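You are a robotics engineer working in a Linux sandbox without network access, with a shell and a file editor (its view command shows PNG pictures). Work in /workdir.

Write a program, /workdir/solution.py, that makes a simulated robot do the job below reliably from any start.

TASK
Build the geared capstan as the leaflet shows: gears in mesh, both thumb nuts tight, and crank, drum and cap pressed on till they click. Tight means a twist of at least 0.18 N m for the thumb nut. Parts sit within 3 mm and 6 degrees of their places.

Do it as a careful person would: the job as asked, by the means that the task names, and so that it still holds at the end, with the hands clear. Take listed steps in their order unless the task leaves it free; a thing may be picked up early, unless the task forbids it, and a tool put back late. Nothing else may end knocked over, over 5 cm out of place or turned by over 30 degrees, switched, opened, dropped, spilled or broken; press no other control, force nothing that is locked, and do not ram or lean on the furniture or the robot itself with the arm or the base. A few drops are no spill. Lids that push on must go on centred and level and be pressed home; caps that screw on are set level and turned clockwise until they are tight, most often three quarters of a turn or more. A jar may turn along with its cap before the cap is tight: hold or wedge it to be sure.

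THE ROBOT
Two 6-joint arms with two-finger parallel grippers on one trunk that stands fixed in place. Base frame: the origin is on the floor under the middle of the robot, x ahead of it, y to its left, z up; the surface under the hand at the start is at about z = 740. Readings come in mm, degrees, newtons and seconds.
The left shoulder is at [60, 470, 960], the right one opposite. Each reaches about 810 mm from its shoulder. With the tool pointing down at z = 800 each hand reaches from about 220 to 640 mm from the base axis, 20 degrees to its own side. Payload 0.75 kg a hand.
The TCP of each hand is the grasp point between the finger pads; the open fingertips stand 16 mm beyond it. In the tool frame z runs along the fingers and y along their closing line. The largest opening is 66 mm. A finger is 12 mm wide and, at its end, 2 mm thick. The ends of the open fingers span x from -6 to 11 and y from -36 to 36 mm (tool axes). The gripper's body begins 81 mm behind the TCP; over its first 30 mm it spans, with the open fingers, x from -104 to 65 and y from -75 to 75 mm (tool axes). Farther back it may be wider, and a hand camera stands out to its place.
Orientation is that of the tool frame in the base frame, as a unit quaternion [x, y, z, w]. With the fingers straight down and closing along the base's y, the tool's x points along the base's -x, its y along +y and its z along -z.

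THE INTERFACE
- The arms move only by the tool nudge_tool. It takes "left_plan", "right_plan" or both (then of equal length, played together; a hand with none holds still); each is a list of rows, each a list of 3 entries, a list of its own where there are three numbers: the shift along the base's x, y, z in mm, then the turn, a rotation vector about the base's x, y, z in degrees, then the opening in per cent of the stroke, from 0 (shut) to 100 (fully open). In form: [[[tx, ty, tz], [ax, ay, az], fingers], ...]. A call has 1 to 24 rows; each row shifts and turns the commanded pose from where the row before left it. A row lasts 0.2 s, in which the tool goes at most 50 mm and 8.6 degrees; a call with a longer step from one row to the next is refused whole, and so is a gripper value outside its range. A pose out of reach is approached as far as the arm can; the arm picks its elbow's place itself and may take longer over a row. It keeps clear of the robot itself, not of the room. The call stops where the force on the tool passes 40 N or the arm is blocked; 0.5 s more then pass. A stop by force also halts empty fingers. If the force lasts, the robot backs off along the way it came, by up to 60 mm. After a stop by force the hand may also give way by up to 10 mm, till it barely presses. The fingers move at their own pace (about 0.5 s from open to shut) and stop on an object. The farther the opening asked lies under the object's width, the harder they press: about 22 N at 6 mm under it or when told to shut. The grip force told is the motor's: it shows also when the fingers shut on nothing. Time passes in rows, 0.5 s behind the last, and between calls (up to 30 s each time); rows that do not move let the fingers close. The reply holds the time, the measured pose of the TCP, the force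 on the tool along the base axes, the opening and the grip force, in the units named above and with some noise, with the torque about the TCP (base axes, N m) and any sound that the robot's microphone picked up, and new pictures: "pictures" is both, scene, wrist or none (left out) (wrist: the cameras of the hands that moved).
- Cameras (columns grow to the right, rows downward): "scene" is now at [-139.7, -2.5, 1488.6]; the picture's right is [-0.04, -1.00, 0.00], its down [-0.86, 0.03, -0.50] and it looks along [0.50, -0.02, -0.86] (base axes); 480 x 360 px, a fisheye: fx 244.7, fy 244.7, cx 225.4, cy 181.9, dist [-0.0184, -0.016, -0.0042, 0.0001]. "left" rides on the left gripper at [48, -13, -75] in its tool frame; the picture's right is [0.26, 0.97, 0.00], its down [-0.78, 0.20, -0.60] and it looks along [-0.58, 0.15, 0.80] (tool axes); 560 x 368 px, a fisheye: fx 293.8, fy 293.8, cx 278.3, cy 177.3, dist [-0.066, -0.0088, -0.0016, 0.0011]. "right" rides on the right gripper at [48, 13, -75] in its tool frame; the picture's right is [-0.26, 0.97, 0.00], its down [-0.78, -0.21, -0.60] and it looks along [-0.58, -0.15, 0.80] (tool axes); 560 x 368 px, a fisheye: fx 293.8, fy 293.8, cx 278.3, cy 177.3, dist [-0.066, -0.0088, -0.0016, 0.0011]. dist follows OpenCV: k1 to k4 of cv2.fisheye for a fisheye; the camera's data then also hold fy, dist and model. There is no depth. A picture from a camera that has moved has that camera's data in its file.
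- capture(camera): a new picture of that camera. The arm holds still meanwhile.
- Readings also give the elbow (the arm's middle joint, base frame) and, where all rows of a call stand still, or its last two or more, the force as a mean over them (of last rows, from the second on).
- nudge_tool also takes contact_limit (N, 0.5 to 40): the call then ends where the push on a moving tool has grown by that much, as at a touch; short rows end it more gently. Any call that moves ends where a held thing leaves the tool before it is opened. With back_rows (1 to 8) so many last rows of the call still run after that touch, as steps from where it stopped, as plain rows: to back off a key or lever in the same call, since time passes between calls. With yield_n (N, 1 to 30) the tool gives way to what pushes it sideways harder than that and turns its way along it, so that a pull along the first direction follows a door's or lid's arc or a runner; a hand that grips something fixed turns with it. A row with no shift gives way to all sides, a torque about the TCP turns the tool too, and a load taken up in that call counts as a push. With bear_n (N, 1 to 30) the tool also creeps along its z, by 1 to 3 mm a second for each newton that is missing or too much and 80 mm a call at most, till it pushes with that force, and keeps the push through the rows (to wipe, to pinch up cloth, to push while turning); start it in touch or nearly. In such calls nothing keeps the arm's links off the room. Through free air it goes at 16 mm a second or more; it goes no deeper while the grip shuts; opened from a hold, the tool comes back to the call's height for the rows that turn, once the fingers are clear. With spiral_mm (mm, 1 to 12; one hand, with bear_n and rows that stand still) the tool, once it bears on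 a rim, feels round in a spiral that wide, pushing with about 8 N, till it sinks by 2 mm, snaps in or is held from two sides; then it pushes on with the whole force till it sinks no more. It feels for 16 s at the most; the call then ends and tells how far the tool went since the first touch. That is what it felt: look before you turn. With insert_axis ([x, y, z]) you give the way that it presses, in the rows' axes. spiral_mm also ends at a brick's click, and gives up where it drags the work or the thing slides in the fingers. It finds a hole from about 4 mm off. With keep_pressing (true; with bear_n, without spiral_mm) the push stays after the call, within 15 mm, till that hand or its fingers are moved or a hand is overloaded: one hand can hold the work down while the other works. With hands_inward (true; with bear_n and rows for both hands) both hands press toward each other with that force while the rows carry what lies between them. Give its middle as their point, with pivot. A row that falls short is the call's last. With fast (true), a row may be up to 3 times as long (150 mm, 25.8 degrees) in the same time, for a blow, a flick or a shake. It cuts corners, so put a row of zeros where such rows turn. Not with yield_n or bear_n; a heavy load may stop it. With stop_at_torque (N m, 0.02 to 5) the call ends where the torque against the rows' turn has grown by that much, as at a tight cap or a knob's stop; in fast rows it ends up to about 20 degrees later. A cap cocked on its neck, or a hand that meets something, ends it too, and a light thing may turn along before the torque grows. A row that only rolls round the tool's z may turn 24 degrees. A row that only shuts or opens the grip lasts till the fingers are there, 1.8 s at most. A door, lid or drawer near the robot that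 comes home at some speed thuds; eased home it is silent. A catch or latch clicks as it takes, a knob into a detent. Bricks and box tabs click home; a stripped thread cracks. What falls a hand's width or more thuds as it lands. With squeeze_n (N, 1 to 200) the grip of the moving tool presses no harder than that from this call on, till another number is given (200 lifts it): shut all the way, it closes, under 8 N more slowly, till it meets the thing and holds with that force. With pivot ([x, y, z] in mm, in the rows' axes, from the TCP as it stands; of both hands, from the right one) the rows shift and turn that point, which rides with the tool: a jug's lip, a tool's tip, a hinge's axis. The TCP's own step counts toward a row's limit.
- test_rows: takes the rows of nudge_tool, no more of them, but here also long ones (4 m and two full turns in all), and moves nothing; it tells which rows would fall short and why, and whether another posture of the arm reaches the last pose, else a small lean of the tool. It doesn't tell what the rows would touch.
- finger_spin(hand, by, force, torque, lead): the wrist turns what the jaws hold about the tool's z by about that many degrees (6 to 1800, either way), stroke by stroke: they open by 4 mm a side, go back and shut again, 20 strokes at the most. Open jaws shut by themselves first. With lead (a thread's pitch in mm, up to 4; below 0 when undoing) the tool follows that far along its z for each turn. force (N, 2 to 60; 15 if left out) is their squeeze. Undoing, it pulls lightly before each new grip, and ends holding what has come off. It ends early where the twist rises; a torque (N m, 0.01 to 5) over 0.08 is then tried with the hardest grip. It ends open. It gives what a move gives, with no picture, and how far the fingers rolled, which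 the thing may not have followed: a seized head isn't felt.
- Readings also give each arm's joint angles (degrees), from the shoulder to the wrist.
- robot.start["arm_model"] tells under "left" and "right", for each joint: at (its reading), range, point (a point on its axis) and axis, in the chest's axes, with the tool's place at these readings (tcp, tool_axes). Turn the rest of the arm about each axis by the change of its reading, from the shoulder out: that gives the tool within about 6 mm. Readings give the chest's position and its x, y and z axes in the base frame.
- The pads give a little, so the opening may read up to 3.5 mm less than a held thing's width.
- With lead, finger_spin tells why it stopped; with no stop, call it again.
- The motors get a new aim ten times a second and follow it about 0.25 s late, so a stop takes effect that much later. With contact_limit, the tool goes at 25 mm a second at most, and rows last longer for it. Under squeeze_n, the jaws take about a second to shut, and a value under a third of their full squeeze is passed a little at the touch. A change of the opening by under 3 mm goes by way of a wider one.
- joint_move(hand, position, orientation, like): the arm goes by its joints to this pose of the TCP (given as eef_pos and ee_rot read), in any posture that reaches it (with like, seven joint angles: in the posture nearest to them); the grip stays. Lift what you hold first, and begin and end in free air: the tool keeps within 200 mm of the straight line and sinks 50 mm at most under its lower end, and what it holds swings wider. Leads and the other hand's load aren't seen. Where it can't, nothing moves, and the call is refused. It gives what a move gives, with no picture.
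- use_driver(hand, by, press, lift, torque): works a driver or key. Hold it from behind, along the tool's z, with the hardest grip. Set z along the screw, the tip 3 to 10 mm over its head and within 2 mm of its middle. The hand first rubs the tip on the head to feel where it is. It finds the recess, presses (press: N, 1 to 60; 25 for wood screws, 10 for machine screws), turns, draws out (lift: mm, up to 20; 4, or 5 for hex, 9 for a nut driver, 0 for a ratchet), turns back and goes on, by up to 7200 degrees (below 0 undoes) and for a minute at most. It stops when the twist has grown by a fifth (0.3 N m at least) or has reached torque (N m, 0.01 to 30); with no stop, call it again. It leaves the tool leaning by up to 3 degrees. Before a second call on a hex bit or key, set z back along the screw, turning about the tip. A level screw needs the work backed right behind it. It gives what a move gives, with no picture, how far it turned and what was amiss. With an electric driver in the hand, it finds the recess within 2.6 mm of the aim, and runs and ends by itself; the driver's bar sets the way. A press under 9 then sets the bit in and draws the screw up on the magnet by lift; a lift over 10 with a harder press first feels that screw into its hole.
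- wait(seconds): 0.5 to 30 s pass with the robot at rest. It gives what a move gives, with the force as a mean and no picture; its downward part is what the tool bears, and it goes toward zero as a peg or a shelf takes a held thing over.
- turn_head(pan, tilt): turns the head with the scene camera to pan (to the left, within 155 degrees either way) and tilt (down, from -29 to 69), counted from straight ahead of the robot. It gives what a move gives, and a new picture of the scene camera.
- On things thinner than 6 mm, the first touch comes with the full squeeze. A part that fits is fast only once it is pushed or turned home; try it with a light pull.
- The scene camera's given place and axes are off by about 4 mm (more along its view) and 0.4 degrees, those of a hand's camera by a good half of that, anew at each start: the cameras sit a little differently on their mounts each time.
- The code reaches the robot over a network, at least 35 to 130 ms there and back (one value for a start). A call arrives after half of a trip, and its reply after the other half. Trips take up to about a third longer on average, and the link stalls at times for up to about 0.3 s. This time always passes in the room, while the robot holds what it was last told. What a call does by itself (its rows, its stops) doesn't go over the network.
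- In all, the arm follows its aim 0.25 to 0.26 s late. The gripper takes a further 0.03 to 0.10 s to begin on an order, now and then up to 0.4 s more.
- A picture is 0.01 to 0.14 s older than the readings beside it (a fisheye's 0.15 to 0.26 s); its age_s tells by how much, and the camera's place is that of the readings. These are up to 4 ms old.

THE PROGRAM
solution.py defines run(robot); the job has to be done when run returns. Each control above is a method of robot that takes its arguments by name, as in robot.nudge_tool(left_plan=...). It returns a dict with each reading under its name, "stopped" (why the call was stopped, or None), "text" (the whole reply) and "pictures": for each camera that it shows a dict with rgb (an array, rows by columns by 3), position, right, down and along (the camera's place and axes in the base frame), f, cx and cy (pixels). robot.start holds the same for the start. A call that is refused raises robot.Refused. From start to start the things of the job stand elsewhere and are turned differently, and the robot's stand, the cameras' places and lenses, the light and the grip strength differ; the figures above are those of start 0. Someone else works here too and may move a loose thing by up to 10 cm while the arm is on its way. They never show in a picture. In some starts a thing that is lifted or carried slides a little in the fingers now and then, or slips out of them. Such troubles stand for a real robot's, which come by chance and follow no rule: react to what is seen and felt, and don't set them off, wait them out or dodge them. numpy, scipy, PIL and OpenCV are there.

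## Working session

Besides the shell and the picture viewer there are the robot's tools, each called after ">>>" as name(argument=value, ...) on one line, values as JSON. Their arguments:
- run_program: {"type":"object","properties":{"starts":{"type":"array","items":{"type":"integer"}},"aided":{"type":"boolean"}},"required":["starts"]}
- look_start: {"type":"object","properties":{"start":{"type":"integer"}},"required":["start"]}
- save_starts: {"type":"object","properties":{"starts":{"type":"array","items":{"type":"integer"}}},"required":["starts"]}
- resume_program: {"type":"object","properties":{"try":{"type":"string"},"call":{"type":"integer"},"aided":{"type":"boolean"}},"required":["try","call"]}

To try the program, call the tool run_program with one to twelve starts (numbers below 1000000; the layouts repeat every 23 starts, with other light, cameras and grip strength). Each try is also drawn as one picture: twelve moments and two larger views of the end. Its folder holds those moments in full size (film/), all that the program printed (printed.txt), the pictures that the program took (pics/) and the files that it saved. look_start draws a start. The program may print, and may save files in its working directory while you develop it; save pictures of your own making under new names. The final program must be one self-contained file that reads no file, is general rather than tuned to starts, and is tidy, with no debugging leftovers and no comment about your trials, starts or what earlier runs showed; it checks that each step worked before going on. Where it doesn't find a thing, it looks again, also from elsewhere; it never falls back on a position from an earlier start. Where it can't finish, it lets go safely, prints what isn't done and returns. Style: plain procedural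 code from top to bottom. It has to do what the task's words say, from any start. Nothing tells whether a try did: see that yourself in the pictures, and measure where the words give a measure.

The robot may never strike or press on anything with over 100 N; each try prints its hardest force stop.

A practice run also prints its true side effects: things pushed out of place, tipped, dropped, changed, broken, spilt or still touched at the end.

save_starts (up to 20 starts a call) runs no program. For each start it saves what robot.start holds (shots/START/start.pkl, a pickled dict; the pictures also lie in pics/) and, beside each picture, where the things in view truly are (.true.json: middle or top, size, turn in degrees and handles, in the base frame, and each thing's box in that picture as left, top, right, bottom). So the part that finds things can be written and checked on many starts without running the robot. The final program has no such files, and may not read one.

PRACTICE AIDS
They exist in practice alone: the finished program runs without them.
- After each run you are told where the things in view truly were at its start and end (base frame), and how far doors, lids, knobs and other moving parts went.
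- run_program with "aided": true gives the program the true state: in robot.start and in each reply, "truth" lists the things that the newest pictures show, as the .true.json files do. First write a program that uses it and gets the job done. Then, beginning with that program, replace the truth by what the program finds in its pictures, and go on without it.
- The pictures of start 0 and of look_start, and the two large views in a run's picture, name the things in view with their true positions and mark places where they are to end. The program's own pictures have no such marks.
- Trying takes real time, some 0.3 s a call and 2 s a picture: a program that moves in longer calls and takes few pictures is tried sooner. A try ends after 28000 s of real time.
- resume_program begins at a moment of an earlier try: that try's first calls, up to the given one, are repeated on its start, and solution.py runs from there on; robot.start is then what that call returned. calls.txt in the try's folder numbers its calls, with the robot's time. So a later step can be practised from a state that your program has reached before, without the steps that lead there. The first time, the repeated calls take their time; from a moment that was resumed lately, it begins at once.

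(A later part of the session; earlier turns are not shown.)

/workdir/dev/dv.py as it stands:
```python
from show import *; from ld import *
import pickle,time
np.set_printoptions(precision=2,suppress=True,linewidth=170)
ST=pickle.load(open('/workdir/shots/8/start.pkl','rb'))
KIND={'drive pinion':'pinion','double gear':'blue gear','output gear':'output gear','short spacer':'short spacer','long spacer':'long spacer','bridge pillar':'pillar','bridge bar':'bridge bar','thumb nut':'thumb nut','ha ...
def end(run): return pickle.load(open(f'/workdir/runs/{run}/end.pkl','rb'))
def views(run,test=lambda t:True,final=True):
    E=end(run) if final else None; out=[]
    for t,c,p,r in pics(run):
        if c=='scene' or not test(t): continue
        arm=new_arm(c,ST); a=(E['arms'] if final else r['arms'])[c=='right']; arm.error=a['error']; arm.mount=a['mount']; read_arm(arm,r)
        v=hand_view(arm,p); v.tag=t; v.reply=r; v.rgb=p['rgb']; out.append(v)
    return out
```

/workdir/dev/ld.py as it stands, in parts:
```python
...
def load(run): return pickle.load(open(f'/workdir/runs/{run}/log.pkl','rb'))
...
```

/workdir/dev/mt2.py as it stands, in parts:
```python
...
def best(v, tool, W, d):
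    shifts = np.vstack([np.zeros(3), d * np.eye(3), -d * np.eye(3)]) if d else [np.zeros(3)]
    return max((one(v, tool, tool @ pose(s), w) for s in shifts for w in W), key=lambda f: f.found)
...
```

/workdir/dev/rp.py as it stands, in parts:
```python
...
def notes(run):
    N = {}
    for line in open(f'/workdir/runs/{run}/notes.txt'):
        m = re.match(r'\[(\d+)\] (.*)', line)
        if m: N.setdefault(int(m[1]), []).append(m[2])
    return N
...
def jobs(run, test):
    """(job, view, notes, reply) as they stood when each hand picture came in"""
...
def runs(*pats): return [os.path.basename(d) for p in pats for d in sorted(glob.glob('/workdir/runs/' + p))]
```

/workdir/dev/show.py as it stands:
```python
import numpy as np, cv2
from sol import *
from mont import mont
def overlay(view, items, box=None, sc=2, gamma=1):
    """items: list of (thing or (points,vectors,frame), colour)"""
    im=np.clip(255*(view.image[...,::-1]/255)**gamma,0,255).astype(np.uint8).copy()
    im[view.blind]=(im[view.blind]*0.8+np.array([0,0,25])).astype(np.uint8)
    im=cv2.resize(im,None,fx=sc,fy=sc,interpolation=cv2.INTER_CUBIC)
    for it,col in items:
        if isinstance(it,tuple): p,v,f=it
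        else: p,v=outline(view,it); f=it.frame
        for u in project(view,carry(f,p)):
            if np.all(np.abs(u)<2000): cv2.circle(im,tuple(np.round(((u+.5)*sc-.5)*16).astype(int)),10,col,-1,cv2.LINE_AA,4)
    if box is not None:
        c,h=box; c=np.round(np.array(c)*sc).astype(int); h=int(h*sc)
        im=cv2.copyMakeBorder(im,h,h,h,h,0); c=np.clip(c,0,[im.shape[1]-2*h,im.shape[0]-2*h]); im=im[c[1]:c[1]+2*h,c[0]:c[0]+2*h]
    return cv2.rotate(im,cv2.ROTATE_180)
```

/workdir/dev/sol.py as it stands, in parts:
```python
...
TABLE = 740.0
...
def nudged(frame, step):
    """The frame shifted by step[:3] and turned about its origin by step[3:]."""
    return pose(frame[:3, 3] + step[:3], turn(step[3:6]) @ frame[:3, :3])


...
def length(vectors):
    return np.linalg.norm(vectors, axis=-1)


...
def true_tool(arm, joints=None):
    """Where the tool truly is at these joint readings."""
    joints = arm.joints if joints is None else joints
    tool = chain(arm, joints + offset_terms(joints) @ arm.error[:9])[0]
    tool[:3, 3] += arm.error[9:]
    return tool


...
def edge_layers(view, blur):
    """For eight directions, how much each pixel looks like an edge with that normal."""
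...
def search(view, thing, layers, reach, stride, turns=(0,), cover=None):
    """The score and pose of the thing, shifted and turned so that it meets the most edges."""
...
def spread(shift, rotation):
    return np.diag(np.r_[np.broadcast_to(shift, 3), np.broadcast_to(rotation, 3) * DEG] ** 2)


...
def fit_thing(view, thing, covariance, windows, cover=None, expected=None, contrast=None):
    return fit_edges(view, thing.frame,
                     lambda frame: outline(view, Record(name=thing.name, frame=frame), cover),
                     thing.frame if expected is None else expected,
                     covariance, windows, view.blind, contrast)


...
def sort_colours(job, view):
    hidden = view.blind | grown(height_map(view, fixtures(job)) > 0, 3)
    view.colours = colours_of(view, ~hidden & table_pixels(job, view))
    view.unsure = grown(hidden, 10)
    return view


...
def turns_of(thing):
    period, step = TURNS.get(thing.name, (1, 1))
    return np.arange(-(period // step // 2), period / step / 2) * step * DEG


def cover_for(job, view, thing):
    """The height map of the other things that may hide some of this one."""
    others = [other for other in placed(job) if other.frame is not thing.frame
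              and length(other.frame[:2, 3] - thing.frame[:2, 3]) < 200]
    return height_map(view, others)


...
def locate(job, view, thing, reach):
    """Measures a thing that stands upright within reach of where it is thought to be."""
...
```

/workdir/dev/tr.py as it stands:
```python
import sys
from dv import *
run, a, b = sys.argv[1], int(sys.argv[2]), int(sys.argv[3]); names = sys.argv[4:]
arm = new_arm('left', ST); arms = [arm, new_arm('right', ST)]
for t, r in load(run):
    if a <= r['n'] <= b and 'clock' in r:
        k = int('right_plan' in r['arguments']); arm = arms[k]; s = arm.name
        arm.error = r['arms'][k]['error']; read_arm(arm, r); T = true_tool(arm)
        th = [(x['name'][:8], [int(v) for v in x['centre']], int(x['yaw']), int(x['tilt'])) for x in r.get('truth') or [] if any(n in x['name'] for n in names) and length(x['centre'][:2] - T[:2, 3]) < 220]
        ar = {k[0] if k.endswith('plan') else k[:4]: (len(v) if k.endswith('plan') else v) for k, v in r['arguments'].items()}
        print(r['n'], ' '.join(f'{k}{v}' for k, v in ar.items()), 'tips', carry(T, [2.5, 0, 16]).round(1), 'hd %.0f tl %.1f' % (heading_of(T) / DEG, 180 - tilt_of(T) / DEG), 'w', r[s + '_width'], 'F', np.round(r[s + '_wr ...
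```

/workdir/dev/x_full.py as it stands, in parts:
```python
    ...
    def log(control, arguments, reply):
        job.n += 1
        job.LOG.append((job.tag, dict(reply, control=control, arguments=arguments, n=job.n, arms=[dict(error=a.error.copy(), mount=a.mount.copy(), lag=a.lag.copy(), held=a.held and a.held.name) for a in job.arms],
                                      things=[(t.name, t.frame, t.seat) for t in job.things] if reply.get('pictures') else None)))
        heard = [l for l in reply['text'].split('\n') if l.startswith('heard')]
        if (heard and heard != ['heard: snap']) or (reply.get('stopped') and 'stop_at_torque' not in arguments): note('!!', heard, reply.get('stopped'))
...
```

```bash
cd /workdir; grep -n -A30 '===== thumb nut' runs/052_start1386/notes.txt | cut -c1-200 | head -34; grep -n -A40 '===== cap' runs/052_start1391/notes.txt | cut -c1-220
```

```text
194:[379] ===== thumb nut 633.4
195-[379] checkpoint
196-[382] hover thumb nut 0.82 0.51 [ 4.83 -3.58 -0.04]
197-[384] hover thumb nut 0.76 0.71 [-0.22 -0.08  0.44]
198-[395] at grasp thumb nut 0.7 0.41 [-3.19 -2.69  2.3 ] [ 0.65  1.62  3.17  0.18 -0.24  0.12]
199-[399] at grasp thumb nut 0.7 0.32 [-0.08 -0.18 -0.13] [ 0.26 -0.7   0.8  -0.1  -0.09 -0.13]
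200-[400] width 24.8
201-[401] way thumb nut 1 8.0 [48, 84, 84, 46]
202-[403] held thumb nut 0.56 [-0.74 -3.53 -0.79  0.15  5.85 -7.81]
203-[408] set down thumb nut [425.77  66.03 740.66] 0.67 5
204-[414] rests thumb nut 0.98 0.85 [('upturned nut', 0.49, 0.43), ('nut on edge', 0.4, 0.15)]
205-[414] hover thumb nut 0.98 0.85 [ 3.62  2.15 -0.15]
206-[418] rests thumb nut 0.75 0.57 [('upturned nut', 0.26, 0.14), ('nut on edge', 0.37, 0.17)]
207-[418] at grasp thumb nut 0.75 0.57 [ 0.22  0.13 -0.54] [-0.3   0.01 -0.93 -0.04 -0.15 -0.16]
208-[419] width 24.4
209-[420] way thumb nut 2 4.22 [66, 106, 110, 114, 117, 121, 124]
210-[422] held thumb nut 0.79 [-0.26 -0.13  0.06 -0.16  2.58 -0.12]
211-[422] plate 0.96 0.93 455.08 [-0.71 -0.26 -0.17  0.04  0.02 -0.02]
212-[424] seek t 705.2 [ -0.74 100.52  66.49] F [0.3, -0.1, 2.8] M [0.06, -0.06, 0.08] w 24.4  []
213-[425] slide t 706.1 [ -0.12 100.63  60.97] F [8.2, -2.0, 8.6] M [0.22, 0.27, 0.12] w 24.4  []
214-[426] held thumb nut 0.88 [ 0.5   0.11 -0.11 -0.02  3.14  0.07]
215-[426] plate 0.91 0.84 450.01 [ 0.2   0.42  0.1  -0.08 -0.02  0.13]
216-[426] nut on [ 0.02  0.59 61.1 ] 2.97
217-[427] stroke 56.68 56.68 [-0.11, -0.02, 0.18] [10.9, -4.8, -5.1] 24.4 [  0.51 100.53  63.16]  [(-54.0, 808.0)]
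218-[430] plate 1.0 0.91 274.25 [-0.31  0.39  0.53  0.    0.04  0.01]
219-[432] stroke 240.56 183.88 [0.14, 0.04, 0.09] [9.8, -2.6, 0.5] 24.4 [  0.29 101.57  66.6 ]  [(122.0, 807.0)]
220-[435] plate 1.0 0.91 261.2 [-0.01  0.19  0.02 -0.   -0.01 -0.07]
221-[438] stroke 425.15 184.59 [0.11, -0.13, 0.16] [4.1, -1.3, 1.0] 24.0 [  0.27 101.57  66.27]  [(-62.0, 807.0)]
222-[441] plate 1.0 0.92 273.81 [-0.15 -0.11  0.17 -0.03  0.03  0.01]
223-[446] stroke 609.48 184.33 [0.16, 0.29, 0.09] [7.2, -1.4, -1.6] 24.0 [ -0.07 102.97  64.61]  [(116.0, 806.0)]
224-[449] plate 1.0 0.91 272.09 [-0.1   0.26  0.1   0.01  0.01  0.35]
--
250:[542] ===== thumb nut 928.3
251-[542] checkpoint
352:[724] ===== cap 1244.9
353-[724] checkpoint
354-[727] hover cap 0.46 0.42 [-14.82   3.79   0.03]
355-[729] hover cap 0.6 0.54 [-0.16 -0.   -0.12]
356-[732] at grasp cap 0.78 0.7 [-0.23 -0.52  0.37] [ 0.47  0.93 -0.54  0.15  0.    0.1 ]
357-[733] width 20.7
358-[734] way cap 3 1.87 [66, 125, 129, 134, 138, 142, 146, 151, 155]
359-[737] held cap 0.97 [-0.19  0.08  0.29 -0.    0.59  0.47]
360-[737] plate 1.0 0.0 224.05 [ 0.11 -0.22  0.01 -0.05  0.   -0.09]
361-[741] seek t 1272.9 [ -1.69 -53.35  99.41] F [2.9, -2.1, 4.1] M [0.05, 0.1, 0.1] w 20.7  []
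362-[742] press t 1275.5 [ -3.6  -52.77  96.51] F [-8.2, 8.2, 5.7] M [-0.08, -0.23, 0.13] w 20.7  []
363-[743] press t 1278.0 [ -2.87 -53.54  96.18] F [9.6, -9.6, 12.0] M [0.09, 0.01, -0.09] w 20.7  []
364-[744] press t 1280.6 [ -1.97 -53.47  95.59] F [-0.2, 1.3, 12.1] M [-0.13, -0.36, -0.08] w 20.7  []
365-[745] press t 1283.2 [ -1.75 -53.44  95.38] F [-2.7, 3.7, 13.5] M [-0.1, -0.43, -0.07] w 20.7  []
366-[745] SETBACK the cap does not click
367-[746] way cap 2 3.41 [187, 173, 159, 145, 131, 118, 105, 41]
368-[748] held cap 0.75 [-0.33 -0.19  0.71 -0.03 -0.15 -1.15]
369-[750] set down cap [360.23 111.71 739.  ] 0.45 1.5
370-[755] plate 0.98 0.94 491.41 [-0.25  0.45 -0.1  -0.03 -0.02  0.1 ]
371-[757] hover cap 0.68 0.61 [-1.26  0.87 -0.13]
372-[760] at grasp cap 0.56 0.5 [-0.32 -0.34  0.25] [-0.42  0.04 -0.14 -0.05  0.02  0.39]
373-[761] width 20.9
374-[762] way cap 3 2.64 [66, 125, 131, 137, 143, 148, 153, 142]
375-[764] held cap 0.9 [0.18 0.01 0.45 0.01 0.96 0.03]
376-[764] plate 1.0 0.0 229.08 [-0.07 -0.25 -0.48 -0.06  0.03 -0.06]
377-[768] seek t 1319.8 [ -1.74 -53.17  99.01] F [0.7, -0.6, 2.8] M [0.03, 0.01, -0.08] w 20.9  []
378-[769] press t 1322.4 [ -2.71 -52.88  95.23] F [-6.5, 7.8, 5.3] M [-0.27, -0.32, -0.06] w 20.9  ['heard: snap']
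379-[773] plate 0.99 0.86 284.81 [-0.01  0.4   0.1  -0.    0.05  0.04]
380-[773] on pin cap 0.77 161.96 [ 0.12 -0.19  1.64]
```

```bash
cd /workdir && sed -n '250,275p' runs/052_start1386/notes.txt | cut -c1-200; cd dev; python3 tr.py 052_start1386 542 572 nut | cut -c1-200; python3 tr.py 052_start1386 380 408 nut | cut -c1-200; cat > /tmp/j.py <<'EOF'
from dv import *
import sys
run, a, b, s = sys.argv[1], int(sys.argv[2]), int(sys.argv[3]), sys.argv[4]
for t, r in load(run):
    if a <= r['n'] <= b and 'clock' in r: print(r['n'], r[s + '_joint angles'], r[s + '_wrist_force'], r[s + '_moment'], (r['stopped'] or '')[:60])
EOF
cp /tmp/j.py jt.py; python3 jt.py 052_start1386 543 570 right
```

```text
[542] ===== thumb nut 928.3
[542] checkpoint
[545] rests thumb nut 0.76 0.67 [('upturned nut', 0.4, 0.37), ('nut on edge', 0.36, 0.16)]
[545] hover thumb nut 0.76 0.67 [-5.28 -7.67 -0.63]
[547] rests thumb nut 0.78 0.69 [('upturned nut', 0.47, 0.43), ('nut on edge', 0.41, 0.15)]
[547] hover thumb nut 0.78 0.69 [ 0.63 -0.67 -0.8 ]
[558] rests thumb nut 0.5 0.2 [('upturned nut', 0.31, 0.1), ('nut on edge', 0.32, 0.11)]
[558] at grasp thumb nut 0.5 0.2 [ 0.05  0.63 -0.36] [ 1.53  0.42  1.87  0.09 -0.32  0.28]
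[559] !! [] stopped in row 1 (right hand): the force on the tool passed its limit at 40 N (the readings are from after the stop); the commanded pose is now the measured one
[559] width 34.0
[559] SETBACK the fingers did not close on the thumb nut
[564] plate 1.0 0.94 540.32 [-0.12  0.55 -0.14  0.27  0.1  -0.05]
[567] rests thumb nut 0.9 0.8 [('upturned nut', 0.47, 0.43), ('nut on edge', 0.39, 0.15)]
[567] hover thumb nut 0.9 0.8 [ 0.54 -0.21 -0.55]
[578] rests thumb nut 0.63 0.23 [('upturned nut', 0.33, 0.11), ('nut on edge', 0.35, 0.1)]
[578] at grasp thumb nut 0.63 0.23 [-0.46 -0.71 -1.23] [ 1.03  0.45  2.3   0.21 -0.11  0.04]
[583] !! [] stopped in row 1 (right hand): the force on the tool passed its limit at 41 N (the readings are from after the stop); the commanded pose is now the measured one
[583] SETBACK the right arm was stopped: stopped in row 1 (right hand): the force on the tool passed its limit at 41 N (the readings are from after the stop); the commanded pose is now the measured on
[587] plate 1.0 0.94 548.72 [ 0.41 -0.18 -0.04  0.23  0.11 -0.05]
[590] rests thumb nut 0.83 0.74 [('upturned nut', 0.46, 0.42), ('nut on edge', 0.34, 0.12)]
[590] hover thumb nut 0.83 0.74 [ 0.12 -0.08 -0.74]
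[601] rests thumb nut 0.57 0.17 [('upturned nut', 0.34, 0.09), ('nut on edge', 0.3, 0.07)]
[601] at grasp thumb nut 0.57 0.17 [-0.07  0.11 -1.32] [ 1.34  1.56  2.07  0.48 -0.55 -0.24]
[608] !! [] stopped in row 1 (right hand): the force on the tool passed its limit at 40 N (the readings are from after the stop); the commanded pose is now the measured one
[608] SETBACK the right arm was stopped: stopped in row 1 (right hand): the force on the tool passed its limit at 40 N (the readings are from after the stop); the commanded pose is now the measured on
[612] plate 0.99 0.93 527.93 [ 0.06 -0.13 -0.03  0.19  0.2   0.03]
542 l1 pictwrist tips [540.5 317.8 838.4] hd 49 tl 0.8 w 37.2 F [ 0  0 -5] ('thumb nu', [541, 307, 802], -22, 0) 
543 l19 tips [ 263.5  439.  1011.7] hd 1 tl 0.2 w 37.2 F [ 6 -2  3] 
544 r17 tips [ 428.3 -192.4  786.9] hd -70 tl 0.3 w 45.6 F [ 2 -1  4] 
545 r1 pictwrist tips [ 427.8 -192.4  786.2] hd -70 tl 0.3 w 45.6 F [2 0 4] ('thumb nu', [425, -202, 747], -110, 0) 
546 r6 tips [ 421.3 -205.9  786.2] hd -60 tl 0.3 w 45.6 F [1 1 3] ('thumb nu', [425, -202, 747], -110, 0) 
547 r1 pictwrist tips [ 421.3 -205.9  785.4] hd -60 tl 0.3 w 45.6 F [0 1 4] ('thumb nu', [425, -202, 747], -110, 0) 
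548 r1 tips [ 419.6 -204.4  764.1] hd -60 tl 0.3 w 45.6 F [2 0 4] ('thumb nu', [425, -202, 747], -110, 0) 
549 r3 tips [ 420.9 -203.6  745.1] hd -60 tl 0.2 w 45.2 F [-8 -7  7] ('thumb nu', [425, -202, 747], -110, 0) 
550 r1 tips [ 421.6 -203.3  744.8] hd -60 tl 0.3 w 44.8 F [ 0 -1 13] ('thumb nu', [425, -202, 747], -110, 0) 
551 r1 tips [ 421.6 -203.4  744.7] hd -60 tl 0.4 w 44.8 F [-3 -4 14] ('thumb nu', [425, -202, 747], -110, 0) 
552 r1 tips [ 421.6 -203.3  744.6] hd -60 tl 0.5 w 44.8 F [-3 -4 16] ('thumb nu', [425, -202, 747], -110, 0) 
553 r1 tips [ 421.6 -203.4  744.6] hd -60 tl 0.4 w 44.8 F [-7 -7 17] ('thumb nu', [425, -202, 747], -110, 0) 
554 r1 tips [ 421.6 -203.4  744.6] hd -60 tl 0.4 w 44.8 F [-3 -4 19] ('thumb nu', [425, -202, 747], -110, 0) 
555 r1 tips [ 421.8 -203.3  744.4] hd -60 tl 0.6 w 44.8 F [-5 -6 21] ('thumb nu', [425, -202, 747], -110, 0) 
556 r1 tips [ 422.  -203.2  744.5] hd -60 tl 0.4 w 44.4 F [-6 -4 24] ('thumb nu', [425, -202, 747], -110, 0) 
557 r1 tips [ 421.8 -203.4  744.4] hd -60 tl 0.3 w 44.8 F [-9 -9 24] ('thumb nu', [425, -202, 747], -110, 0) 
558 r1 pictwrist tips [ 421.8 -203.4  744.4] hd -60 tl 0.3 w 44.8 F [-8 -8 24] ('thumb nu', [425, -202, 747], -110, 0) 
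559 r2 tips [ 420.8 -203.2  744.9] hd -60 tl 0.2 w 34.0 F [-2 -2  5] ('thumb nu', [425, -201, 747], -110, 0) stopped in row 1 (right hand):
560 r2 tips [ 422.8 -201.6  745.1] hd -60 tl 0.7 w 47.2 F [1 1 0] ('thumb nu', [425, -201, 747], -110, 0) 
561 r8 tips [ 425.2 -199.1  810.9] hd -59 tl 1.2 w 47.2 F [ 0  1 -5] ('thumb nu', [425, -201, 747], -110, 0) 
562 r16 tips [ 273.4 -440.2 1019.1] hd -0 tl 0.5 w 47.2 F [6 3 2] 
563 l18 tips [492.4 203.5 875. ] hd 1 tl 0.6 w 66.0 F [-13   8   0] ('thumb nu', [541, 307, 802], -22, 0) 
564 l1 pictwrist tips [492.6 203.3 874.6] hd 1 tl 0.5 w 66.0 F [-12   8  -1] 
565 l18 tips [ 265.5  439.2 1012.2] hd -0 tl 0.3 w 66.0 F [ 7 -3  3] 
566 r17 tips [ 422.  -203.1  787.5] hd -60 tl 0.6 w 46.0 F [1 1 4] ('thumb nu', [425, -201, 747], -110, 0) 
567 r1 pictwrist tips [ 422.  -203.1  787.1] hd -60 tl 0.6 w 46.0 F [1 1 4] ('thumb nu', [425, -201, 747], -110, 0) 
568 r1 tips [ 421.4 -205.9  763.7] hd -60 tl 0.2 w 46.0 F [0 1 3] ('thumb nu', [425, -201, 747], -110, 0) 
569 r3 tips [ 421.4 -202.7  745.1] hd -60 tl 0.3 w 45.6 F [-8 -7  7] ('thumb nu', [425, -201, 747], -110, 0) 
570 r1 tips [ 421.6 -202.6  745. ] hd -61 tl 0.3 w 45.2 F [-11  -9  10] ('thumb nu', [425, -201, 747], -110, 0) 
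571 r1 tips [ 421.7 -202.5  745. ] hd -61 tl 0.3 w 44.8 F [-7 -6 12] ('thumb nu', [425, -201, 747], -110, 0) 
572 r1 tips [ 421.6 -202.5  745. ] hd -61 tl 0.3 w 44.8 F [-3 -2 14] ('thumb nu', [425, -201, 747], -110, 0) 
380 l20 tips [ 267.7  439.9 1016.3] hd -0 tl 0.1 w 42.4 F [ 6 -2  3] 
381 r23 tips [591.1 -21.8 790.4] hd 40 tl 42.1 w 45.6 F [-8 -7  4] ('thumb nu', [589, -30, 747], 77, 0) 
382 r1 pictwrist tips [590.8 -21.7 788.6] hd 40 tl 42.1 w 45.6 F [-12  -9   4] ('thumb nu', [589, -30, 747], 77, 0) 
383 r5 tips [600.  -24.8 792.4] hd 40 tl 42.5 w 45.6 F [-5 -3  3] ('thumb nu', [589, -30, 747], 77, 0) 
384 r1 pictwrist tips [600.  -24.8 791.8] hd 40 tl 42.5 w 45.6 F [-6 -3  4] ('thumb nu', [589, -30, 747], 77, 0) 
385 r2 tips [593.3 -21.8 766. ] hd 40 tl 41.7 w 45.6 F [-1 -1  3] ('thumb nu', [589, -30, 747], 77, 0) 
386 r2 tips [595.3 -22.4 749.8] hd 40 tl 42.1 w 45.6 F [-9 -7  5] ('thumb nu', [589, -30, 747], 77, 0) 
387 r1 tips [596.7 -21.7 749.7] hd 40 tl 42.7 w 45.6 F [3 4 4] ('thumb nu', [589, -30, 747], 77, 0) 
388 r1 tips [596.5 -21.9 749.4] hd 40 tl 42.7 w 45.6 F [6 6 4] ('thumb nu', [589, -30, 747], 77, 0) 
389 r1 tips [596.6 -22.  749.4] hd 40 tl 42.7 w 46.0 F [9 8 4] ('thumb nu', [589, -30, 747], 77, 0) 
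390 r1 tips [596.2 -22.3 749.4] hd 40 tl 42.5 w 45.6 F [3 4 6] ('thumb nu', [589, -30, 747], 77, 0) 
391 r1 tips [596.2 -22.4 749.4] hd 40 tl 42.4 w 46.0 F [1 4 7] ('thumb nu', [589, -30, 747], 77, 0) 
392 r1 tips [596.2 -22.5 749.3] hd 40 tl 42.4 w 45.6 F [5 4 9] ('thumb nu', [589, -30, 747], 77, 0) 
393 r1 tips [596.2 -22.7 749.4] hd 40 tl 42.4 w 45.6 F [3 5 8] ('thumb nu', [589, -30, 747], 77, 0) 
394 r1 tips [596.1 -22.5 749.5] hd 40 tl 42.3 w 45.6 F [6 8 7] ('thumb nu', [589, -30, 747], 77, 0) 
395 r1 pictwrist tips [596.1 -22.6 749.5] hd 40 tl 42.3 w 45.6 F [7 9 7] ('thumb nu', [589, -30, 747], 77, 0) 
396 r1 tips [593.1 -26.9 749.6] hd 40 tl 42.2 w 45.6 F [11 12  1] ('thumb nu', [589, -30, 747], 77, 0) 
397 r1 tips [592.8 -27.1 749.6] hd 40 tl 42.3 w 45.6 F [12 12  2] ('thumb nu', [589, -30, 747], 77, 0) 
398 r1 tips [592.5 -27.7 749.4] hd 40 tl 42.0 w 45.6 F [-6 -4 11] ('thumb nu', [589, -30, 747], 77, 0) 
399 r1 pictwrist tips [592.5 -27.7 749.4] hd 40 tl 42.0 w 45.6 F [-6 -4 12] ('thumb nu', [589, -30, 747], 77, 0) 
400 r2 tips [585.9 -19.6 749.2] hd 41 tl 41.9 w 24.8 F [ 2  4 12] ('thumb nu', [584, -24, 747], 80, 2) 
401 r4 tips [580.2 -34.3 755.2] hd 40 tl 38.7 w 24.8 F [11 12 -7] ('thumb nu', [579, -39, 753], 79, 4) 
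402 r10 tips [420.2  65.8 766.8] hd 45 tl 40.8 w 24.8 F [-4 -9  5] ('thumb nu', [421, 61, 767], 83, 2) 
403 r1 pictwrist tips [420.5  66.2 766.7] hd 45 tl 41.0 w 24.8 F [-4 -9  5] ('thumb nu', [421, 61, 767], 83, 2) 
404 r3 tips [425.5  69.1 748.6] hd 45 tl 46.9 w 24.8 F [-1  1  2] ('thumb nu', [427, 64, 748], 82, 6) 
405 r2 tips [425.8  69.2 747.8] hd 44 tl 47.3 w 24.8 F [ 0 -4  9] ('thumb nu', [428, 64, 748], 82, 7) 
406 r2 tips [426.1  70.2 747.5] hd 44 tl 47.8 w 24.8 F [ 1 -4  8] ('thumb nu', [428, 65, 748], 82, 7) 
407 r2 tips [426.   70.3 747.5] hd 45 tl 47.7 w 24.8 F [-2 -3 10] ('thumb nu', [428, 65, 748], 83, 7) 
408 r2 tips [426.   70.4 747.3] hd 45 tl 47.8 w 24.8 F [ 0 -4 10] ('thumb nu', [428, 66, 748], 83, 7) 
543 [9.6, -27.0, 0.0, 123.1, -3.0, 83.9, 7.3] [-0.2, -0.7, 0.9] [-0.01, 0.01, 0.0] 
544 [37.6, 34.5, 0.0, 91.6, -2.7, 53.1, 105.6] [1.5, -0.8, 3.8] [-0.06, 0.03, 0.06] 
545 [37.7, 34.6, 0.0, 91.7, -2.7, 52.9, 105.6] [2.4, 0.0, 3.6] [-0.07, 0.09, 0.1] 
546 [37.0, 32.5, 0.0, 95.7, -3.2, 50.8, 95.0] [0.6, 1.4, 2.9] [-0.01, 0.1, -0.07] 
547 [37.0, 32.6, 0.0, 95.7, -3.2, 50.7, 95.0] [0.3, 1.4, 3.7] [-0.02, 0.13, -0.02] 
548 [37.0, 35.1, 0.0, 96.1, -2.4, 47.9, 95.0] [2.4, 0.5, 3.5] [-0.08, 0.0, -0.03] 
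549 [37.1, 37.8, 0.0, 95.6, -2.8, 45.9, 95.0] [-7.5, -7.3, 6.7] [-0.02, 0.05, -0.1] 
550 [37.1, 37.7, 0.0, 95.9, -3.0, 45.1, 95.2] [0.1, -1.0, 12.9] [0.18, -0.19, -0.05] 
551 [37.2, 37.7, 0.0, 95.9, -3.1, 45.1, 95.2] [-2.7, -3.7, 14.5] [0.15, -0.22, -0.08] 
552 [37.2, 37.7, 0.0, 95.9, -3.2, 45.1, 95.2] [-3.3, -4.0, 15.9] [0.01, -0.03, -0.1] 
553 [37.2, 37.7, 0.0, 95.9, -3.2, 45.1, 95.2] [-6.8, -6.6, 16.9] [0.16, -0.4, -0.06] 
554 [37.2, 37.7, 0.0, 95.9, -3.2, 45.1, 95.2] [-3.0, -4.4, 18.9] [0.01, -0.18, -0.09] 
555 [37.3, 37.7, 0.0, 95.9, -3.4, 45.1, 95.5] [-5.0, -5.7, 21.0] [0.2, -0.18, -0.06] 
556 [37.1, 37.7, 0.0, 95.9, -3.0, 45.1, 94.9] [-5.8, -4.1, 23.9] [-0.01, -0.21, -0.21] 
557 [37.1, 37.7, 0.0, 95.9, -2.9, 45.2, 94.7] [-9.0, -9.1, 24.0] [0.18, -0.5, -0.21] 
558 [37.1, 37.7, 0.0, 95.8, -2.9, 45.2, 94.6] [-8.1, -7.9, 24.0] [0.27, -0.55, -0.16] 
559 [37.1, 37.7, 0.0, 95.7, -2.7, 45.6, 94.5] [-1.7, -1.6, 4.7] [0.09, -0.09, 0.04] stopped in row 1 (right hand): the force on the tool passed 
560 [37.1, 37.7, 0.0, 95.8, -2.7, 44.9, 94.5] [0.8, 0.7, -0.1] [0.11, -0.05, -0.01] 
561 [37.2, 30.2, 0.0, 94.1, -2.8, 53.5, 94.5] [-0.3, 1.3, -5.4] [0.09, -0.11, -0.03] 
562 [8.9, -26.5, 0.0, 121.8, -2.4, 83.9, 7.1] [5.9, 2.7, 2.1] [0.02, -0.11, -0.13] 
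563 [8.9, -26.5, 0.0, 121.9, -2.4, 83.9, 7.0] [5.5, 2.5, 2.3] [0.01, -0.08, -0.11] 
564 [8.9, -26.6, 0.0, 121.9, -2.4, 84.0, 7.0] [5.1, 2.2, 1.4] [0.02, -0.08, -0.1] 
565 [8.8, -26.6, 0.0, 122.0, -2.4, 84.0, 7.0] [4.3, 2.5, 1.1] [0.01, -0.12, -0.1] 
566 [37.3, 32.5, 0.0, 95.4, -3.5, 50.9, 95.6] [0.9, 1.0, 3.6] [-0.08, 0.11, -0.03] 
567 [37.3, 32.5, 0.0, 95.4, -3.5, 50.8, 95.6] [1.4, 0.7, 3.6] [-0.09, 0.12, -0.03] 
568 [36.9, 35.3, 0.0, 95.9, -3.2, 47.9, 95.0] [0.0, 0.8, 3.4] [-0.12, 0.03, -0.08] 
569 [37.1, 37.7, 0.0, 95.7, -2.6, 45.5, 95.1] [-8.1, -7.2, 7.1] [-0.1, 0.03, 0.08] 
570 [37.1, 37.8, 0.0, 95.5, -2.6, 45.7, 95.3] [-11.1, -8.9, 10.2] [0.14, -0.21, 0.04] 
```

```bash
cd /workdir/dev && cat > blk.py <<'EOF'
from rp import *
import sys
rows = []; n = 0
for run in runs(*sys.argv[1:]):
    if not os.path.exists(f'/workdir/runs/{run}/log.pkl'): continue
    N = notes(run); E = {r['n']: r for t, r in load(run)}
    for k, ls in N.items():
        for l in ls:
            m = re.match(r'at grasp (.*?) (\d\.\d+) (\d\.\d+) \[(.*?)\] \[(.*?)\]', l)
            if not m or k not in E: continue
            r = E[k]; s = 'right' if 'right_plan' in r['arguments'] else 'left'; n += 1
            rows.append((r[s + '_wrist_force'][2], float(m[5].split()[2]), float(m[4].split()[2]), run, k, s, m[1], m[2], [E[j][s + '_wrist_force'][2] for j in range(k - 8, k + 2) if j in E and 'clock' in E[j]]))
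print(n); F = np.array([r[0] for r in rows]); print(np.percentile(F, [1, 10, 50, 90, 95, 99]))
for r in sorted(rows, reverse=True):
    if (r[0] > 6.5 or r[1] > 1.6) and not (r[3] == '052_start1386' and r[4] > 600): print('Fz %.1f res %.1f seen dz %.1f' % r[:3], *r[3:8], np.round(r[8]).astype(int))
EOF
python3 blk.py '03[3458]*' '049*' '05*'; grep ' cal ' ../runs/052_start1386/notes.txt | cut -c1-150;
```

```text
1687
[-6.6  -5.4   2.6   3.8   4.2   9.59]
Fz 24.2 res 2.3 seen dz -1.2 052_start1386 578 right thumb nut 0.63 [10 12 14 18 21 22 22 25 24 28]
Fz 24.0 res 1.9 seen dz -0.4 052_start1386 558 right thumb nut 0.5 [13 14 16 17 19 21 24 24 24  5]
Fz 23.2 res 2.5 seen dz -0.3 051_start1386 240 right output gear 0.8 [18 19 20 13 22 21 12 23 23 24]
Fz 20.8 res 2.8 seen dz -0.1 052_start1386 240 right output gear 0.8 [16 16 15 17 19 20 19 22 21 22]
Fz 16.5 res 1.4 seen dz -0.2 035_start482 726 right cap 0.29 [ 4  4  4  8  9  9 11 17 16 16]
Fz 14.7 res 1.5 seen dz 0.6 049_start926 767 right cap 0.41 [ 3  9 10  0  2 -4 14 13 15 12]
Fz 14.3 res 2.8 seen dz 0.0 052_start1386 230 right output gear 0.78 [ 8  7  4  9  9 10 12 15 14 13]
Fz 13.1 res 2.7 seen dz -0.2 051_start1386 230 right output gear 0.81 [ 9  6  6  9 12 13  3 14 13  6]
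Fz 12.0 res 0.8 seen dz -0.1 052_start1386 399 right thumb nut 0.7 [ 7  9  8  7  7  1  2 11 12 12]
Fz 9.2 res 0.7 seen dz -0.5 051_start1386 537 right thumb nut 0.65 [ 6  8  8  7  8  8 -1  8  9  8]
Fz 8.9 res -0.4 seen dz 1.2 035_start482 315 right thumb nut 0.82 [ 0  0  0 -1  4  3  4 10  9 11]
Fz 8.5 res 1.6 seen dz 1.1 051_start1386 534 right thumb nut 0.53 [ 4  9  9  6  8  8  7  8  8 -1]
Fz 7.8 res 0.2 seen dz -0.1 050_start1156 628 left crank 0.84 [ 0  0 -6 -7  7  7  7  9  8  7]
Fz 7.6 res 2.0 seen dz 0.1 033_start466 708 right cap 0.58 [ 6  6  6  9 11  8  7  8  8 10]
Fz 7.5 res -0.4 seen dz -1.4 033_start466 626 left crank 0.79 [ 3  2 -6 -6  7  5  7  8  8  6]
Fz 7.4 res 1.4 seen dz 2.2 050_start1156 713 right cap 0.75 [ 5  3  8  6 -8  5  8  6  7  8]
Fz 7.0 res 3.2 seen dz 2.3 052_start1386 395 right thumb nut 0.7 [4 4 4 6 7 9 8 7 7 1]
Fz 7.0 res -0.4 seen dz -0.2 035_start481 212 right yellow gear 0.34 [  0   4   4   5   4   3   3   7   7 -10]
Fz 6.7 res -2.1 seen dz -0.7 049_start926 675 left crank 0.88 [  4  10  -6 -10 -10  -9   5   6   7   5]
Fz 3.5 res 1.8 seen dz -0.2 033_start468 690 right cap 0.63 [ 3  2  3  4  3 -6 -6  3  4  4]
Fz 3.1 res 2.5 seen dz -1.3 033_start461 172 left blue gear 0.63 [ 4  4  2  2 -5 -5  3  3  3  4]
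Fz 2.9 res 2.8 seen dz -1.3 052_start1393 454 left thumb nut 0.69 [ 3  3 -6 -4  2  3  2  3  3  2]
Fz 2.6 res 1.7 seen dz 0.2 033_start461 778 right cap 0.56 [ 3  2  3  3  3 -4 -5  4  3  4]
Fz 2.0 res 2.0 seen dz 0.3 035_start477 184 left pinion 0.88 [ 0  4  4  2  2  2 -4  3  2  4]
Fz 1.0 res 2.0 seen dz -0.2 033_start466 714 right cap 0.51 [ 7  8  8 10 13 -4 12  2  1  2]
Fz -1.0 res 1.7 seen dz 0.5 052_start1393 202 right yellow gear 0.66 [ 4  3  3 -4 -5 -5 -4 -3 -1 -1]
Fz -3.8 res 2.0 seen dz -0.5 049_start932 809 left cap 0.69 [ 3  4  3 -5 -4  4 -5 -4 -4  5]
Fz -4.0 res 1.8 seen dz -0.8 033_start464 188 left yellow gear 0.65 [ 3  3  3  2  3 -5 -4 -3 -4  2]
Fz -4.8 res 3.6 seen dz 1.1 033_start468 174 right yellow gear 0.57 [ 3  4  4  5 -6 -7 -6 -7 -5 -8]
Fz -4.8 res 1.6 seen dz -0.5 050_start1171 748 left cap 0.56 [ 0 -5 -6  3  3  3  4 -5 -5  0]
Fz -4.9 res 2.1 seen dz -0.4 033_start461 360 left pillar 0.91 [ 4  3  4  2 -4 -5 -5 -5 -5 -1]
Fz -4.9 res 1.9 seen dz 0.8 050_start1169 940 left drum 0.88 [ 3  2  3 -4 -6  3 -5 -5 -5  0]
Fz -5.0 res 1.7 seen dz 0.1 049_start941 208 right yellow gear 0.34 [  3   4   7   7  -8  -5 -10  -6  -5  -8]
Fz -5.7 res 2.9 seen dz -0.3 035_start473 337 left pillar 0.89 [-6 -5  3  3  3  3  3 -6 -6  3]
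Fz -6.2 res 2.0 seen dz -0.4 049_start924 104 left long spacer 0.85 [-6 -2  3  3  3  3  3 -6 -6  4]
Fz -7.3 res 1.8 seen dz -0.3 050_start1154 371 left thumb nut 0.46 [ 2  5  5  4  4 -8 -7 -7 -7 -1]
[5] cal left 0 0 0 found 0.96 739.88 miss [ -4.31 -10.83  -3.03  -1.15  -0.54   0.84]
[7] cal left 45 10 12 found 0.97 913.05 miss [ 0.74 -0.94  0.01  0.31  0.19  0.15]
[9] cal left 0 25 0 found 0.95 1000.04 miss [-0.38  0.53  2.2   0.06 -0.03  0.14]
[11] cal left -45 10 -12 found 0.95 932.29 miss [ 0.45 -0.64 -0.58 -0.08 -0.16 -0.07]
[13] cal left -70 0 0 found 0.88 898.55 miss [-0.15  2.17  0.12 -1.01 -0.32  0.07]
[15] cal left -20 0 0 found 0.94 1047.19 miss [ 0.13 -0.38 -0.92  0.02 -0.29 -0.06]
[17] cal left 30 0 0 found 0.96 1141.17 miss [ 0.   -0.23 -0.01  0.12  0.17  0.04]
[20] cal right 0 0 0 found 0.94 684.63 miss [10.97  4.89 -7.46 -1.41 -3.64  1.85]
[22] cal right 45 10 12 found 0.93 830.6 miss [ 3.42 -5.07 -2.9  -0.47  0.04 -0.19]
[24] cal right 0 25 0 found 0.88 991.83 miss [ 0.45  2.18  0.51  0.17 -0.45  0.17]
[26] cal right -45 10 -12 found 0.93 760.87 miss [-0.83  0.69  1.45 -0.71  0.53 -0.41]
[28] cal right -70 0 0 found 0.93 893.54 miss [-0.13  2.15  0.26 -0.16 -0.57 -0.15]
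[30] cal right -20 0 0 found 0.91 973.71 miss [-0.29 -1.78  0.71  0.36 -0.66 -0.35]
[32] cal right 30 0 0 found 0.91 955.24 miss [ 2.27 -0.64 -2.55 -0.1   0.06  0.33]
```

```bash
cd /workdir/dev && cat > zs.py <<'EOF'
from rp import *
import sys
np.set_printoptions(precision=2, suppress=True, linewidth=200)
rises = np.arange(-8, 9, 2)
print(' ' * 52, rises)
for run in runs(*sys.argv[1:]):
    for job, v, N, r in jobs(run, lambda t, n: 'at grasp' in n or 'hover' in n):
        if v.arm.name != 'right': continue
        note = [l for l in N if l.startswith(('at grasp', 'hover'))][0]
        name = re.match(r'(?:at grasp|hover) (.*?) \d', note)[1]
        if v.n > 600 and run == '052_start1386': continue
        T = true_tool(v.arm)
        part = min((p for p in job.parts if p.name == name and p.frame is not None), key=lambda p: length(p.frame[:3, 3] - T[:3, 3]))
        sort_colours(job, v); best = locate(job, v, part, 16 if 'hover' in note else 4)
        ray = best.frame[:3, 3] - v.frame[:3, 3]; cover = cover_for(job, v, part); layers = edge_layers(v, 1); F = []; Z = []
        for rise in rises:
            dz = TABLE + rise - best.frame[2, 3]
            g = Record(name=name, frame=nudged(best.frame, np.r_[ray * dz / ray[2], 0, 0, 0]))
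            g.frame = search(v, g, layers, 3, 1, turns_of(part), cover)[1]
            f = fit_thing(v, g, spread((4, 4, 0.8), (0.3, 0.3, 4)), (3, 2, 1.5), cover); F.append(f.found); Z.append(f.frame[2, 3] - TABLE)
        k = int(np.argmax(F))
        print(f'{run} {v.n:4d} {note.split()[0]:5s} {name:12s} Fz {r["right_wrist_force"][2]:5.1f} now {best.found:.2f}/{best.frame[2,3]-TABLE:4.1f}', np.array(F), 'z %.1f' % Z[k])
EOF
python3 zs.py 052_start1386 051_start1386 049_start926 035_start482 050_start1156 052_start1393
```

```text
                                                     [-8 -6 -4 -2  0  2  4  6  8]
052_start1386  217 hover output gear  Fz   3.3 now 0.88/ 0.1 [0.42 0.86 0.87 0.88 0.88 0.87 0.87 0.41 0.3 ] z 0.1
052_start1386  219 hover output gear  Fz   4.3 now 0.85/ 0.1 [0.39 0.83 0.83 0.84 0.84 0.85 0.87 0.41 0.35] z 1.3
052_start1386  230 at    output gear  Fz  14.3 now 0.78/ 0.0 [0.18 0.24 0.81 0.78 0.78 0.78 0.36 0.25 0.18] z -0.7
052_start1386  240 at    output gear  Fz  20.8 now 0.80/-0.1 [0.19 0.24 0.82 0.82 0.8  0.79 0.25 0.24 0.18] z -0.7
052_start1386  382 hover thumb nut    Fz   4.0 now 0.82/-0.1 [0.26 0.39 0.78 0.82 0.82 0.82 0.54 0.53 0.56] z 0.7
052_start1386  384 hover thumb nut    Fz   4.1 now 0.76/ 0.4 [0.44 0.52 0.72 0.71 0.76 0.77 0.81 0.79 0.48] z 3.7
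052_start1386  395 at    thumb nut    Fz   7.0 now 0.70/ 2.3 [0.3  0.31 0.43 0.46 0.62 0.7  0.54 0.47 0.34] z 2.3
052_start1386  399 at    thumb nut    Fz  12.0 now 0.70/ 2.2 [0.31 0.31 0.38 0.41 0.58 0.69 0.52 0.44 0.44] z 2.2
052_start1386  545 hover thumb nut    Fz   3.6 now 0.76/-0.7 [0.63 0.79 0.79 0.77 0.79 0.73 0.57 0.45 0.42] z -0.6
052_start1386  547 hover thumb nut    Fz   3.7 now 0.78/-0.8 [0.58 0.83 0.81 0.79 0.81 0.71 0.54 0.42 0.43] z -5.1
052_start1386  558 at    thumb nut    Fz  24.0 now 0.50/-0.4 [0.41 0.6  0.67 0.66 0.49 0.5  0.25 0.22 0.11] z -3.3
052_start1386  567 hover thumb nut    Fz   3.6 now 0.90/-0.9 [0.61 0.84 0.86 0.91 0.89 0.81 0.62 0.44 0.37] z -2.2
052_start1386  578 at    thumb nut    Fz  24.2 now 0.63/-1.2 [0.41 0.67 0.69 0.66 0.6  0.48 0.3  0.27 0.23] z -2.9
052_start1386  590 hover thumb nut    Fz   2.8 now 0.83/-2.0 [0.6  0.83 0.82 0.82 0.85 0.74 0.61 0.4  0.44] z -0.7
051_start1386  219 hover output gear  Fz   3.5 now 0.80/ 0.2 [0.37 0.65 0.81 0.8  0.8  0.78 0.77 0.36 0.25] z -1.3
051_start1386  230 at    output gear  Fz  13.1 now 0.81/-0.2 [0.15 0.24 0.75 0.85 0.82 0.79 0.8  0.18 0.18] z -0.4
051_start1386  240 at    output gear  Fz  23.2 now 0.80/-0.4 [0.22 0.2  0.81 0.83 0.8  0.79 0.32 0.19 0.14] z -0.6
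051_start1386  371 hover thumb nut    Fz   5.1 now 0.00/-0.1 [0. 0. 0. 0. 0. 0. 0. 0. 0.] z -8.0
051_start1386  525 hover thumb nut    Fz   3.7 now 0.87/-1.0 [0.68 0.92 0.93 0.91 0.89 0.87 0.81 0.43 0.43] z -3.5
051_start1386  534 at    thumb nut    Fz   8.5 now 0.53/ 1.1 [0.37 0.36 0.4  0.67 0.69 0.58 0.58 0.27 0.28] z -0.1
051_start1386  537 at    thumb nut    Fz   9.2 now 0.65/ 0.6 [0.3  0.34 0.6  0.53 0.63 0.69 0.53 0.31 0.26] z 0.7
051_start1386  764 hover cap          Fz   3.4 now 0.73/ 1.4 [0.3  0.28 0.47 0.48 0.78 0.78 0.77 0.75 0.36] z 1.5
049_start926  236 hover output gear  Fz   3.9 now 0.88/ 2.0 [0.34 0.42 0.83 0.87 0.88 0.87 0.87 0.86 0.86] z 2.0
049_start926  241 at    output gear  Fz  -4.4 now 0.81/ 2.2 [0.23 0.25 0.24 0.81 0.81 0.81 0.82 0.83 0.24] z 3.0
049_start926  365 hover thumb nut    Fz   4.2 now 0.84/ 0.1 [0.38 0.43 0.81 0.83 0.84 0.81 0.82 0.59 0.6 ] z 0.1
049_start926  369 at    thumb nut    Fz   4.8 now 0.62/-0.5 [0.43 0.3  0.43 0.64 0.58 0.55 0.58 0.29 0.49] z -1.0
049_start926  373 at    thumb nut    Fz  -4.2 now 0.63/-0.3 [0.37 0.34 0.46 0.68 0.63 0.6  0.6  0.47 0.36] z -1.3
049_start926  519 hover thumb nut    Fz   3.0 now 0.91/ 0.4 [0.45 0.43 0.78 0.89 0.89 0.88 0.86 0.84 0.75] z 0.4
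049_start926  523 at    thumb nut    Fz  -6.2 now 0.71/ 1.0 [0.38 0.39 0.47 0.67 0.7  0.7  0.71 0.55 0.36] z 3.0
049_start926  709 hover drum         Fz   3.4 now 0.94/-0.0 [0.37 0.07 0.92 0.92 0.93 0.92 0.9  0.88 0.46] z 0.1
049_start926  717 at    drum         Fz   1.7 now 0.82/ 0.5 [0.24 0.34 0.65 0.82 0.83 0.84 0.84 0.27 0.21] z 0.7
049_start926  751 hover cap          Fz   5.5 now 0.97/ 1.3 [0.33 0.57 0.62 0.63 0.97 0.96 0.93 0.53 0.32] z 1.3
049_start926  759 at    cap          Fz   2.7 now 0.76/ 1.7 [0.44 0.44 0.47 0.51 0.59 0.76 0.41 0.41 0.39] z 1.7
049_start926  767 at    cap          Fz  14.7 now 0.80/ 1.8 [0.33 0.34 0.43 0.49 0.43 0.81 0.41 0.37 0.37] z 1.8
035_start482  312 hover thumb nut    Fz   3.3 now 0.91/ 0.2 [0.62 0.64 0.79 0.9  0.89 0.89 0.85 0.92 0.71] z 5.4
035_start482  315 at    thumb nut    Fz   8.9 now 0.82/ 1.2 [0.43 0.4  0.34 0.63 0.83 0.78 0.81 0.7  0.38] z 1.2
035_start482  474 hover thumb nut    Fz   4.6 now 0.91/ 0.5 [0.4  0.53 0.69 0.9  0.94 0.96 0.95 0.92 0.54] z 1.7
035_start482  476 hover thumb nut    Fz   2.8 now 0.93/ 0.4 [0.37 0.58 0.86 0.88 0.94 0.92 0.87 0.85 0.49] z 0.4
035_start482  481 at    thumb nut    Fz  -4.7 now 0.84/ 1.1 [0.31 0.35 0.35 0.41 0.82 0.83 0.85 0.56 0.26] z 2.2
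035_start482  635 hover crank        Fz   3.1 now 0.92/ 1.5 [0.51 0.7  0.67 0.89 0.92 0.93 0.95 0.94 0.93] z 3.3
035_start482  639 at    crank        Fz  -4.4 now 0.84/ 2.0 [0.3  0.39 0.36 0.44 0.84 0.86 0.86 0.41 0.35] z 2.2
035_start482  672 hover drum         Fz   3.7 now 0.93/ 1.1 [0.37 0.51 0.51 0.91 0.95 0.97 0.96 0.96 0.52] z 2.1
035_start482  675 at    drum         Fz   3.2 now 0.96/ 2.5 [0.28 0.32 0.33 0.49 0.95 0.95 0.95 0.92 0.19] z 2.5
035_start482  681 at    drum         Fz   1.8 now 0.93/ 2.6 [0.31 0.35 0.41 0.46 0.93 0.91 0.92 0.9  0.45] z 2.3
035_start482  718 hover cap          Fz   3.8 now 0.67/ 0.3 [0.52 0.44 0.44 0.65 0.67 0.41 0.39 0.37 0.39] z 0.3
035_start482  726 at    cap          Fz  16.5 now 0.29/-0.2 [0.5  0.35 0.36 0.28 0.28 0.26 0.79 0.25 0.18] z 3.6
050_start1156  210 hover output gear  Fz   4.0 now 0.85/ 1.9 [0.32 0.41 0.76 0.85 0.85 0.85 0.87 0.86 0.84] z 3.5
050_start1156  215 at    output gear  Fz  -4.4 now 0.86/ 2.5 [0.27 0.22 0.2  0.66 0.86 0.87 0.87 0.86 0.84] z 2.8
050_start1156  334 hover thumb nut    Fz   3.5 now 0.81/ 0.0 [0.37 0.44 0.8  0.82 0.83 0.84 0.77 0.54 0.58] z 1.0
050_start1156  337 at    thumb nut    Fz   4.3 now 0.65/ 0.8 [0.42 0.43 0.44 0.48 0.55 0.64 0.63 0.38 0.52] z 3.0
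050_start1156  472 hover thumb nut    Fz   3.8 now 0.89/ 0.2 [0.47 0.42 0.78 0.82 0.87 0.88 0.84 0.82 0.61] z 1.8
050_start1156  475 at    thumb nut    Fz   2.4 now 0.76/ 0.7 [0.28 0.39 0.43 0.72 0.74 0.75 0.68 0.58 0.5 ] z 1.5
050_start1156  663 hover drum         Fz   3.8 now 0.85/-0.0 [0.48 0.39 0.84 0.85 0.84 0.85 0.85 0.84 0.36] z -0.7
050_start1156  669 at    drum         Fz  -4.8 now 0.88/ 0.9 [0.23 0.28 0.6  0.88 0.88 0.87 0.87 0.13 0.19] z 1.0
050_start1156  705 hover cap          Fz   5.0 now 0.84/ 1.3 [0.42 0.43 0.47 0.5  0.84 0.84 0.83 0.81 0.35] z 2.3
050_start1156  713 at    cap          Fz   7.4 now 0.75/ 2.2 [0.37 0.35 0.43 0.41 0.37 0.7  0.39 0.35 0.26] z 2.3
052_start1393  194 hover yellow gear  Fz   4.5 now 0.63/ 0.3 [0.42 0.52 0.63 0.63 0.63 0.64 0.64 0.65 0.31] z 2.8
052_start1393  202 at    yellow gear  Fz  -1.0 now 0.66/ 0.5 [0.24 0.3  0.65 0.66 0.66 0.65 0.66 0.66 0.18] z 0.3
052_start1393  213 hover yellow gear  Fz   4.5 now 0.61/ 0.4 [0.44 0.5  0.6  0.6  0.6  0.6  0.61 0.61 0.61] z 1.8
052_start1393  216 at    yellow gear  Fz   2.8 now 0.66/ 0.6 [0.24 0.29 0.64 0.67 0.67 0.66 0.65 0.63 0.25] z 0.3
052_start1393  272 hover output gear  Fz   3.2 now 0.82/ 0.2 [0.5  0.74 0.79 0.8  0.82 0.83 0.84 0.84 0.79] z 3.4
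052_start1393  279 at    output gear  Fz  -5.7 now 0.75/ 0.5 [0.21 0.3  0.77 0.76 0.76 0.75 0.74 0.21 0.26] z -0.3
052_start1393  305 hover output gear  Fz   3.4 now 0.79/ 0.3 [0.45 0.74 0.77 0.78 0.78 0.81 0.81 0.81 0.34] z 2.3
052_start1393  309 at    output gear  Fz   2.6 now 0.75/ 0.6 [0.26 0.3  0.76 0.76 0.75 0.76 0.77 0.24 0.2 ] z 1.3
052_start1393  320 hover output gear  Fz   3.0 now 0.83/ 0.4 [0.44 0.74 0.78 0.82 0.83 0.83 0.84 0.82 0.39] z 2.3
052_start1393  324 at    output gear  Fz   3.4 now 0.77/ 0.4 [0.35 0.63 0.78 0.78 0.78 0.77 0.77 0.19 0.31] z 0.1
052_start1393  596 hover thumb nut    Fz   3.5 now 0.88/ 0.2 [0.39 0.72 0.85 0.86 0.88 0.89 0.91 0.79 0.69] z 3.3
052_start1393  599 at    thumb nut    Fz   4.2 now 0.83/-0.3 [0.34 0.38 0.88 0.86 0.83 0.81 0.55 0.27 0.25] z -1.8
052_start1393  744 hover crank        Fz   3.4 now 0.95/-0.1 [0.4  0.89 0.92 0.94 0.95 0.93 0.94 0.93 0.4 ] z -0.1
052_start1393  751 at    crank        Fz   2.8 now 0.85/-0.2 [0.3  0.45 0.83 0.84 0.87 0.84 0.43 0.31 0.32] z -0.1
052_start1393  786 hover drum         Fz   2.8 now 0.90/ 0.2 [0.38 0.41 0.65 0.91 0.91 0.91 0.92 0.89 0.89] z 3.0
052_start1393  793 at    drum         Fz   2.7 now 0.92/ 0.6 [0.31 0.36 0.4  0.9  0.9  0.93 0.95 0.21 0.23] z 1.6
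052_start1393  826 hover cap          Fz   3.3 now 0.47/-0.0 [0.48 0.47 0.46 0.38 0.36 0.4  0.36 0.41 0.36] z -8.1
052_start1393  833 at    cap          Fz  -5.3 now 0.54/-0.3 [0.42 0.35 0.47 0.51 0.54 0.51 0.19 0.17 0.2 ] z -0.3
```

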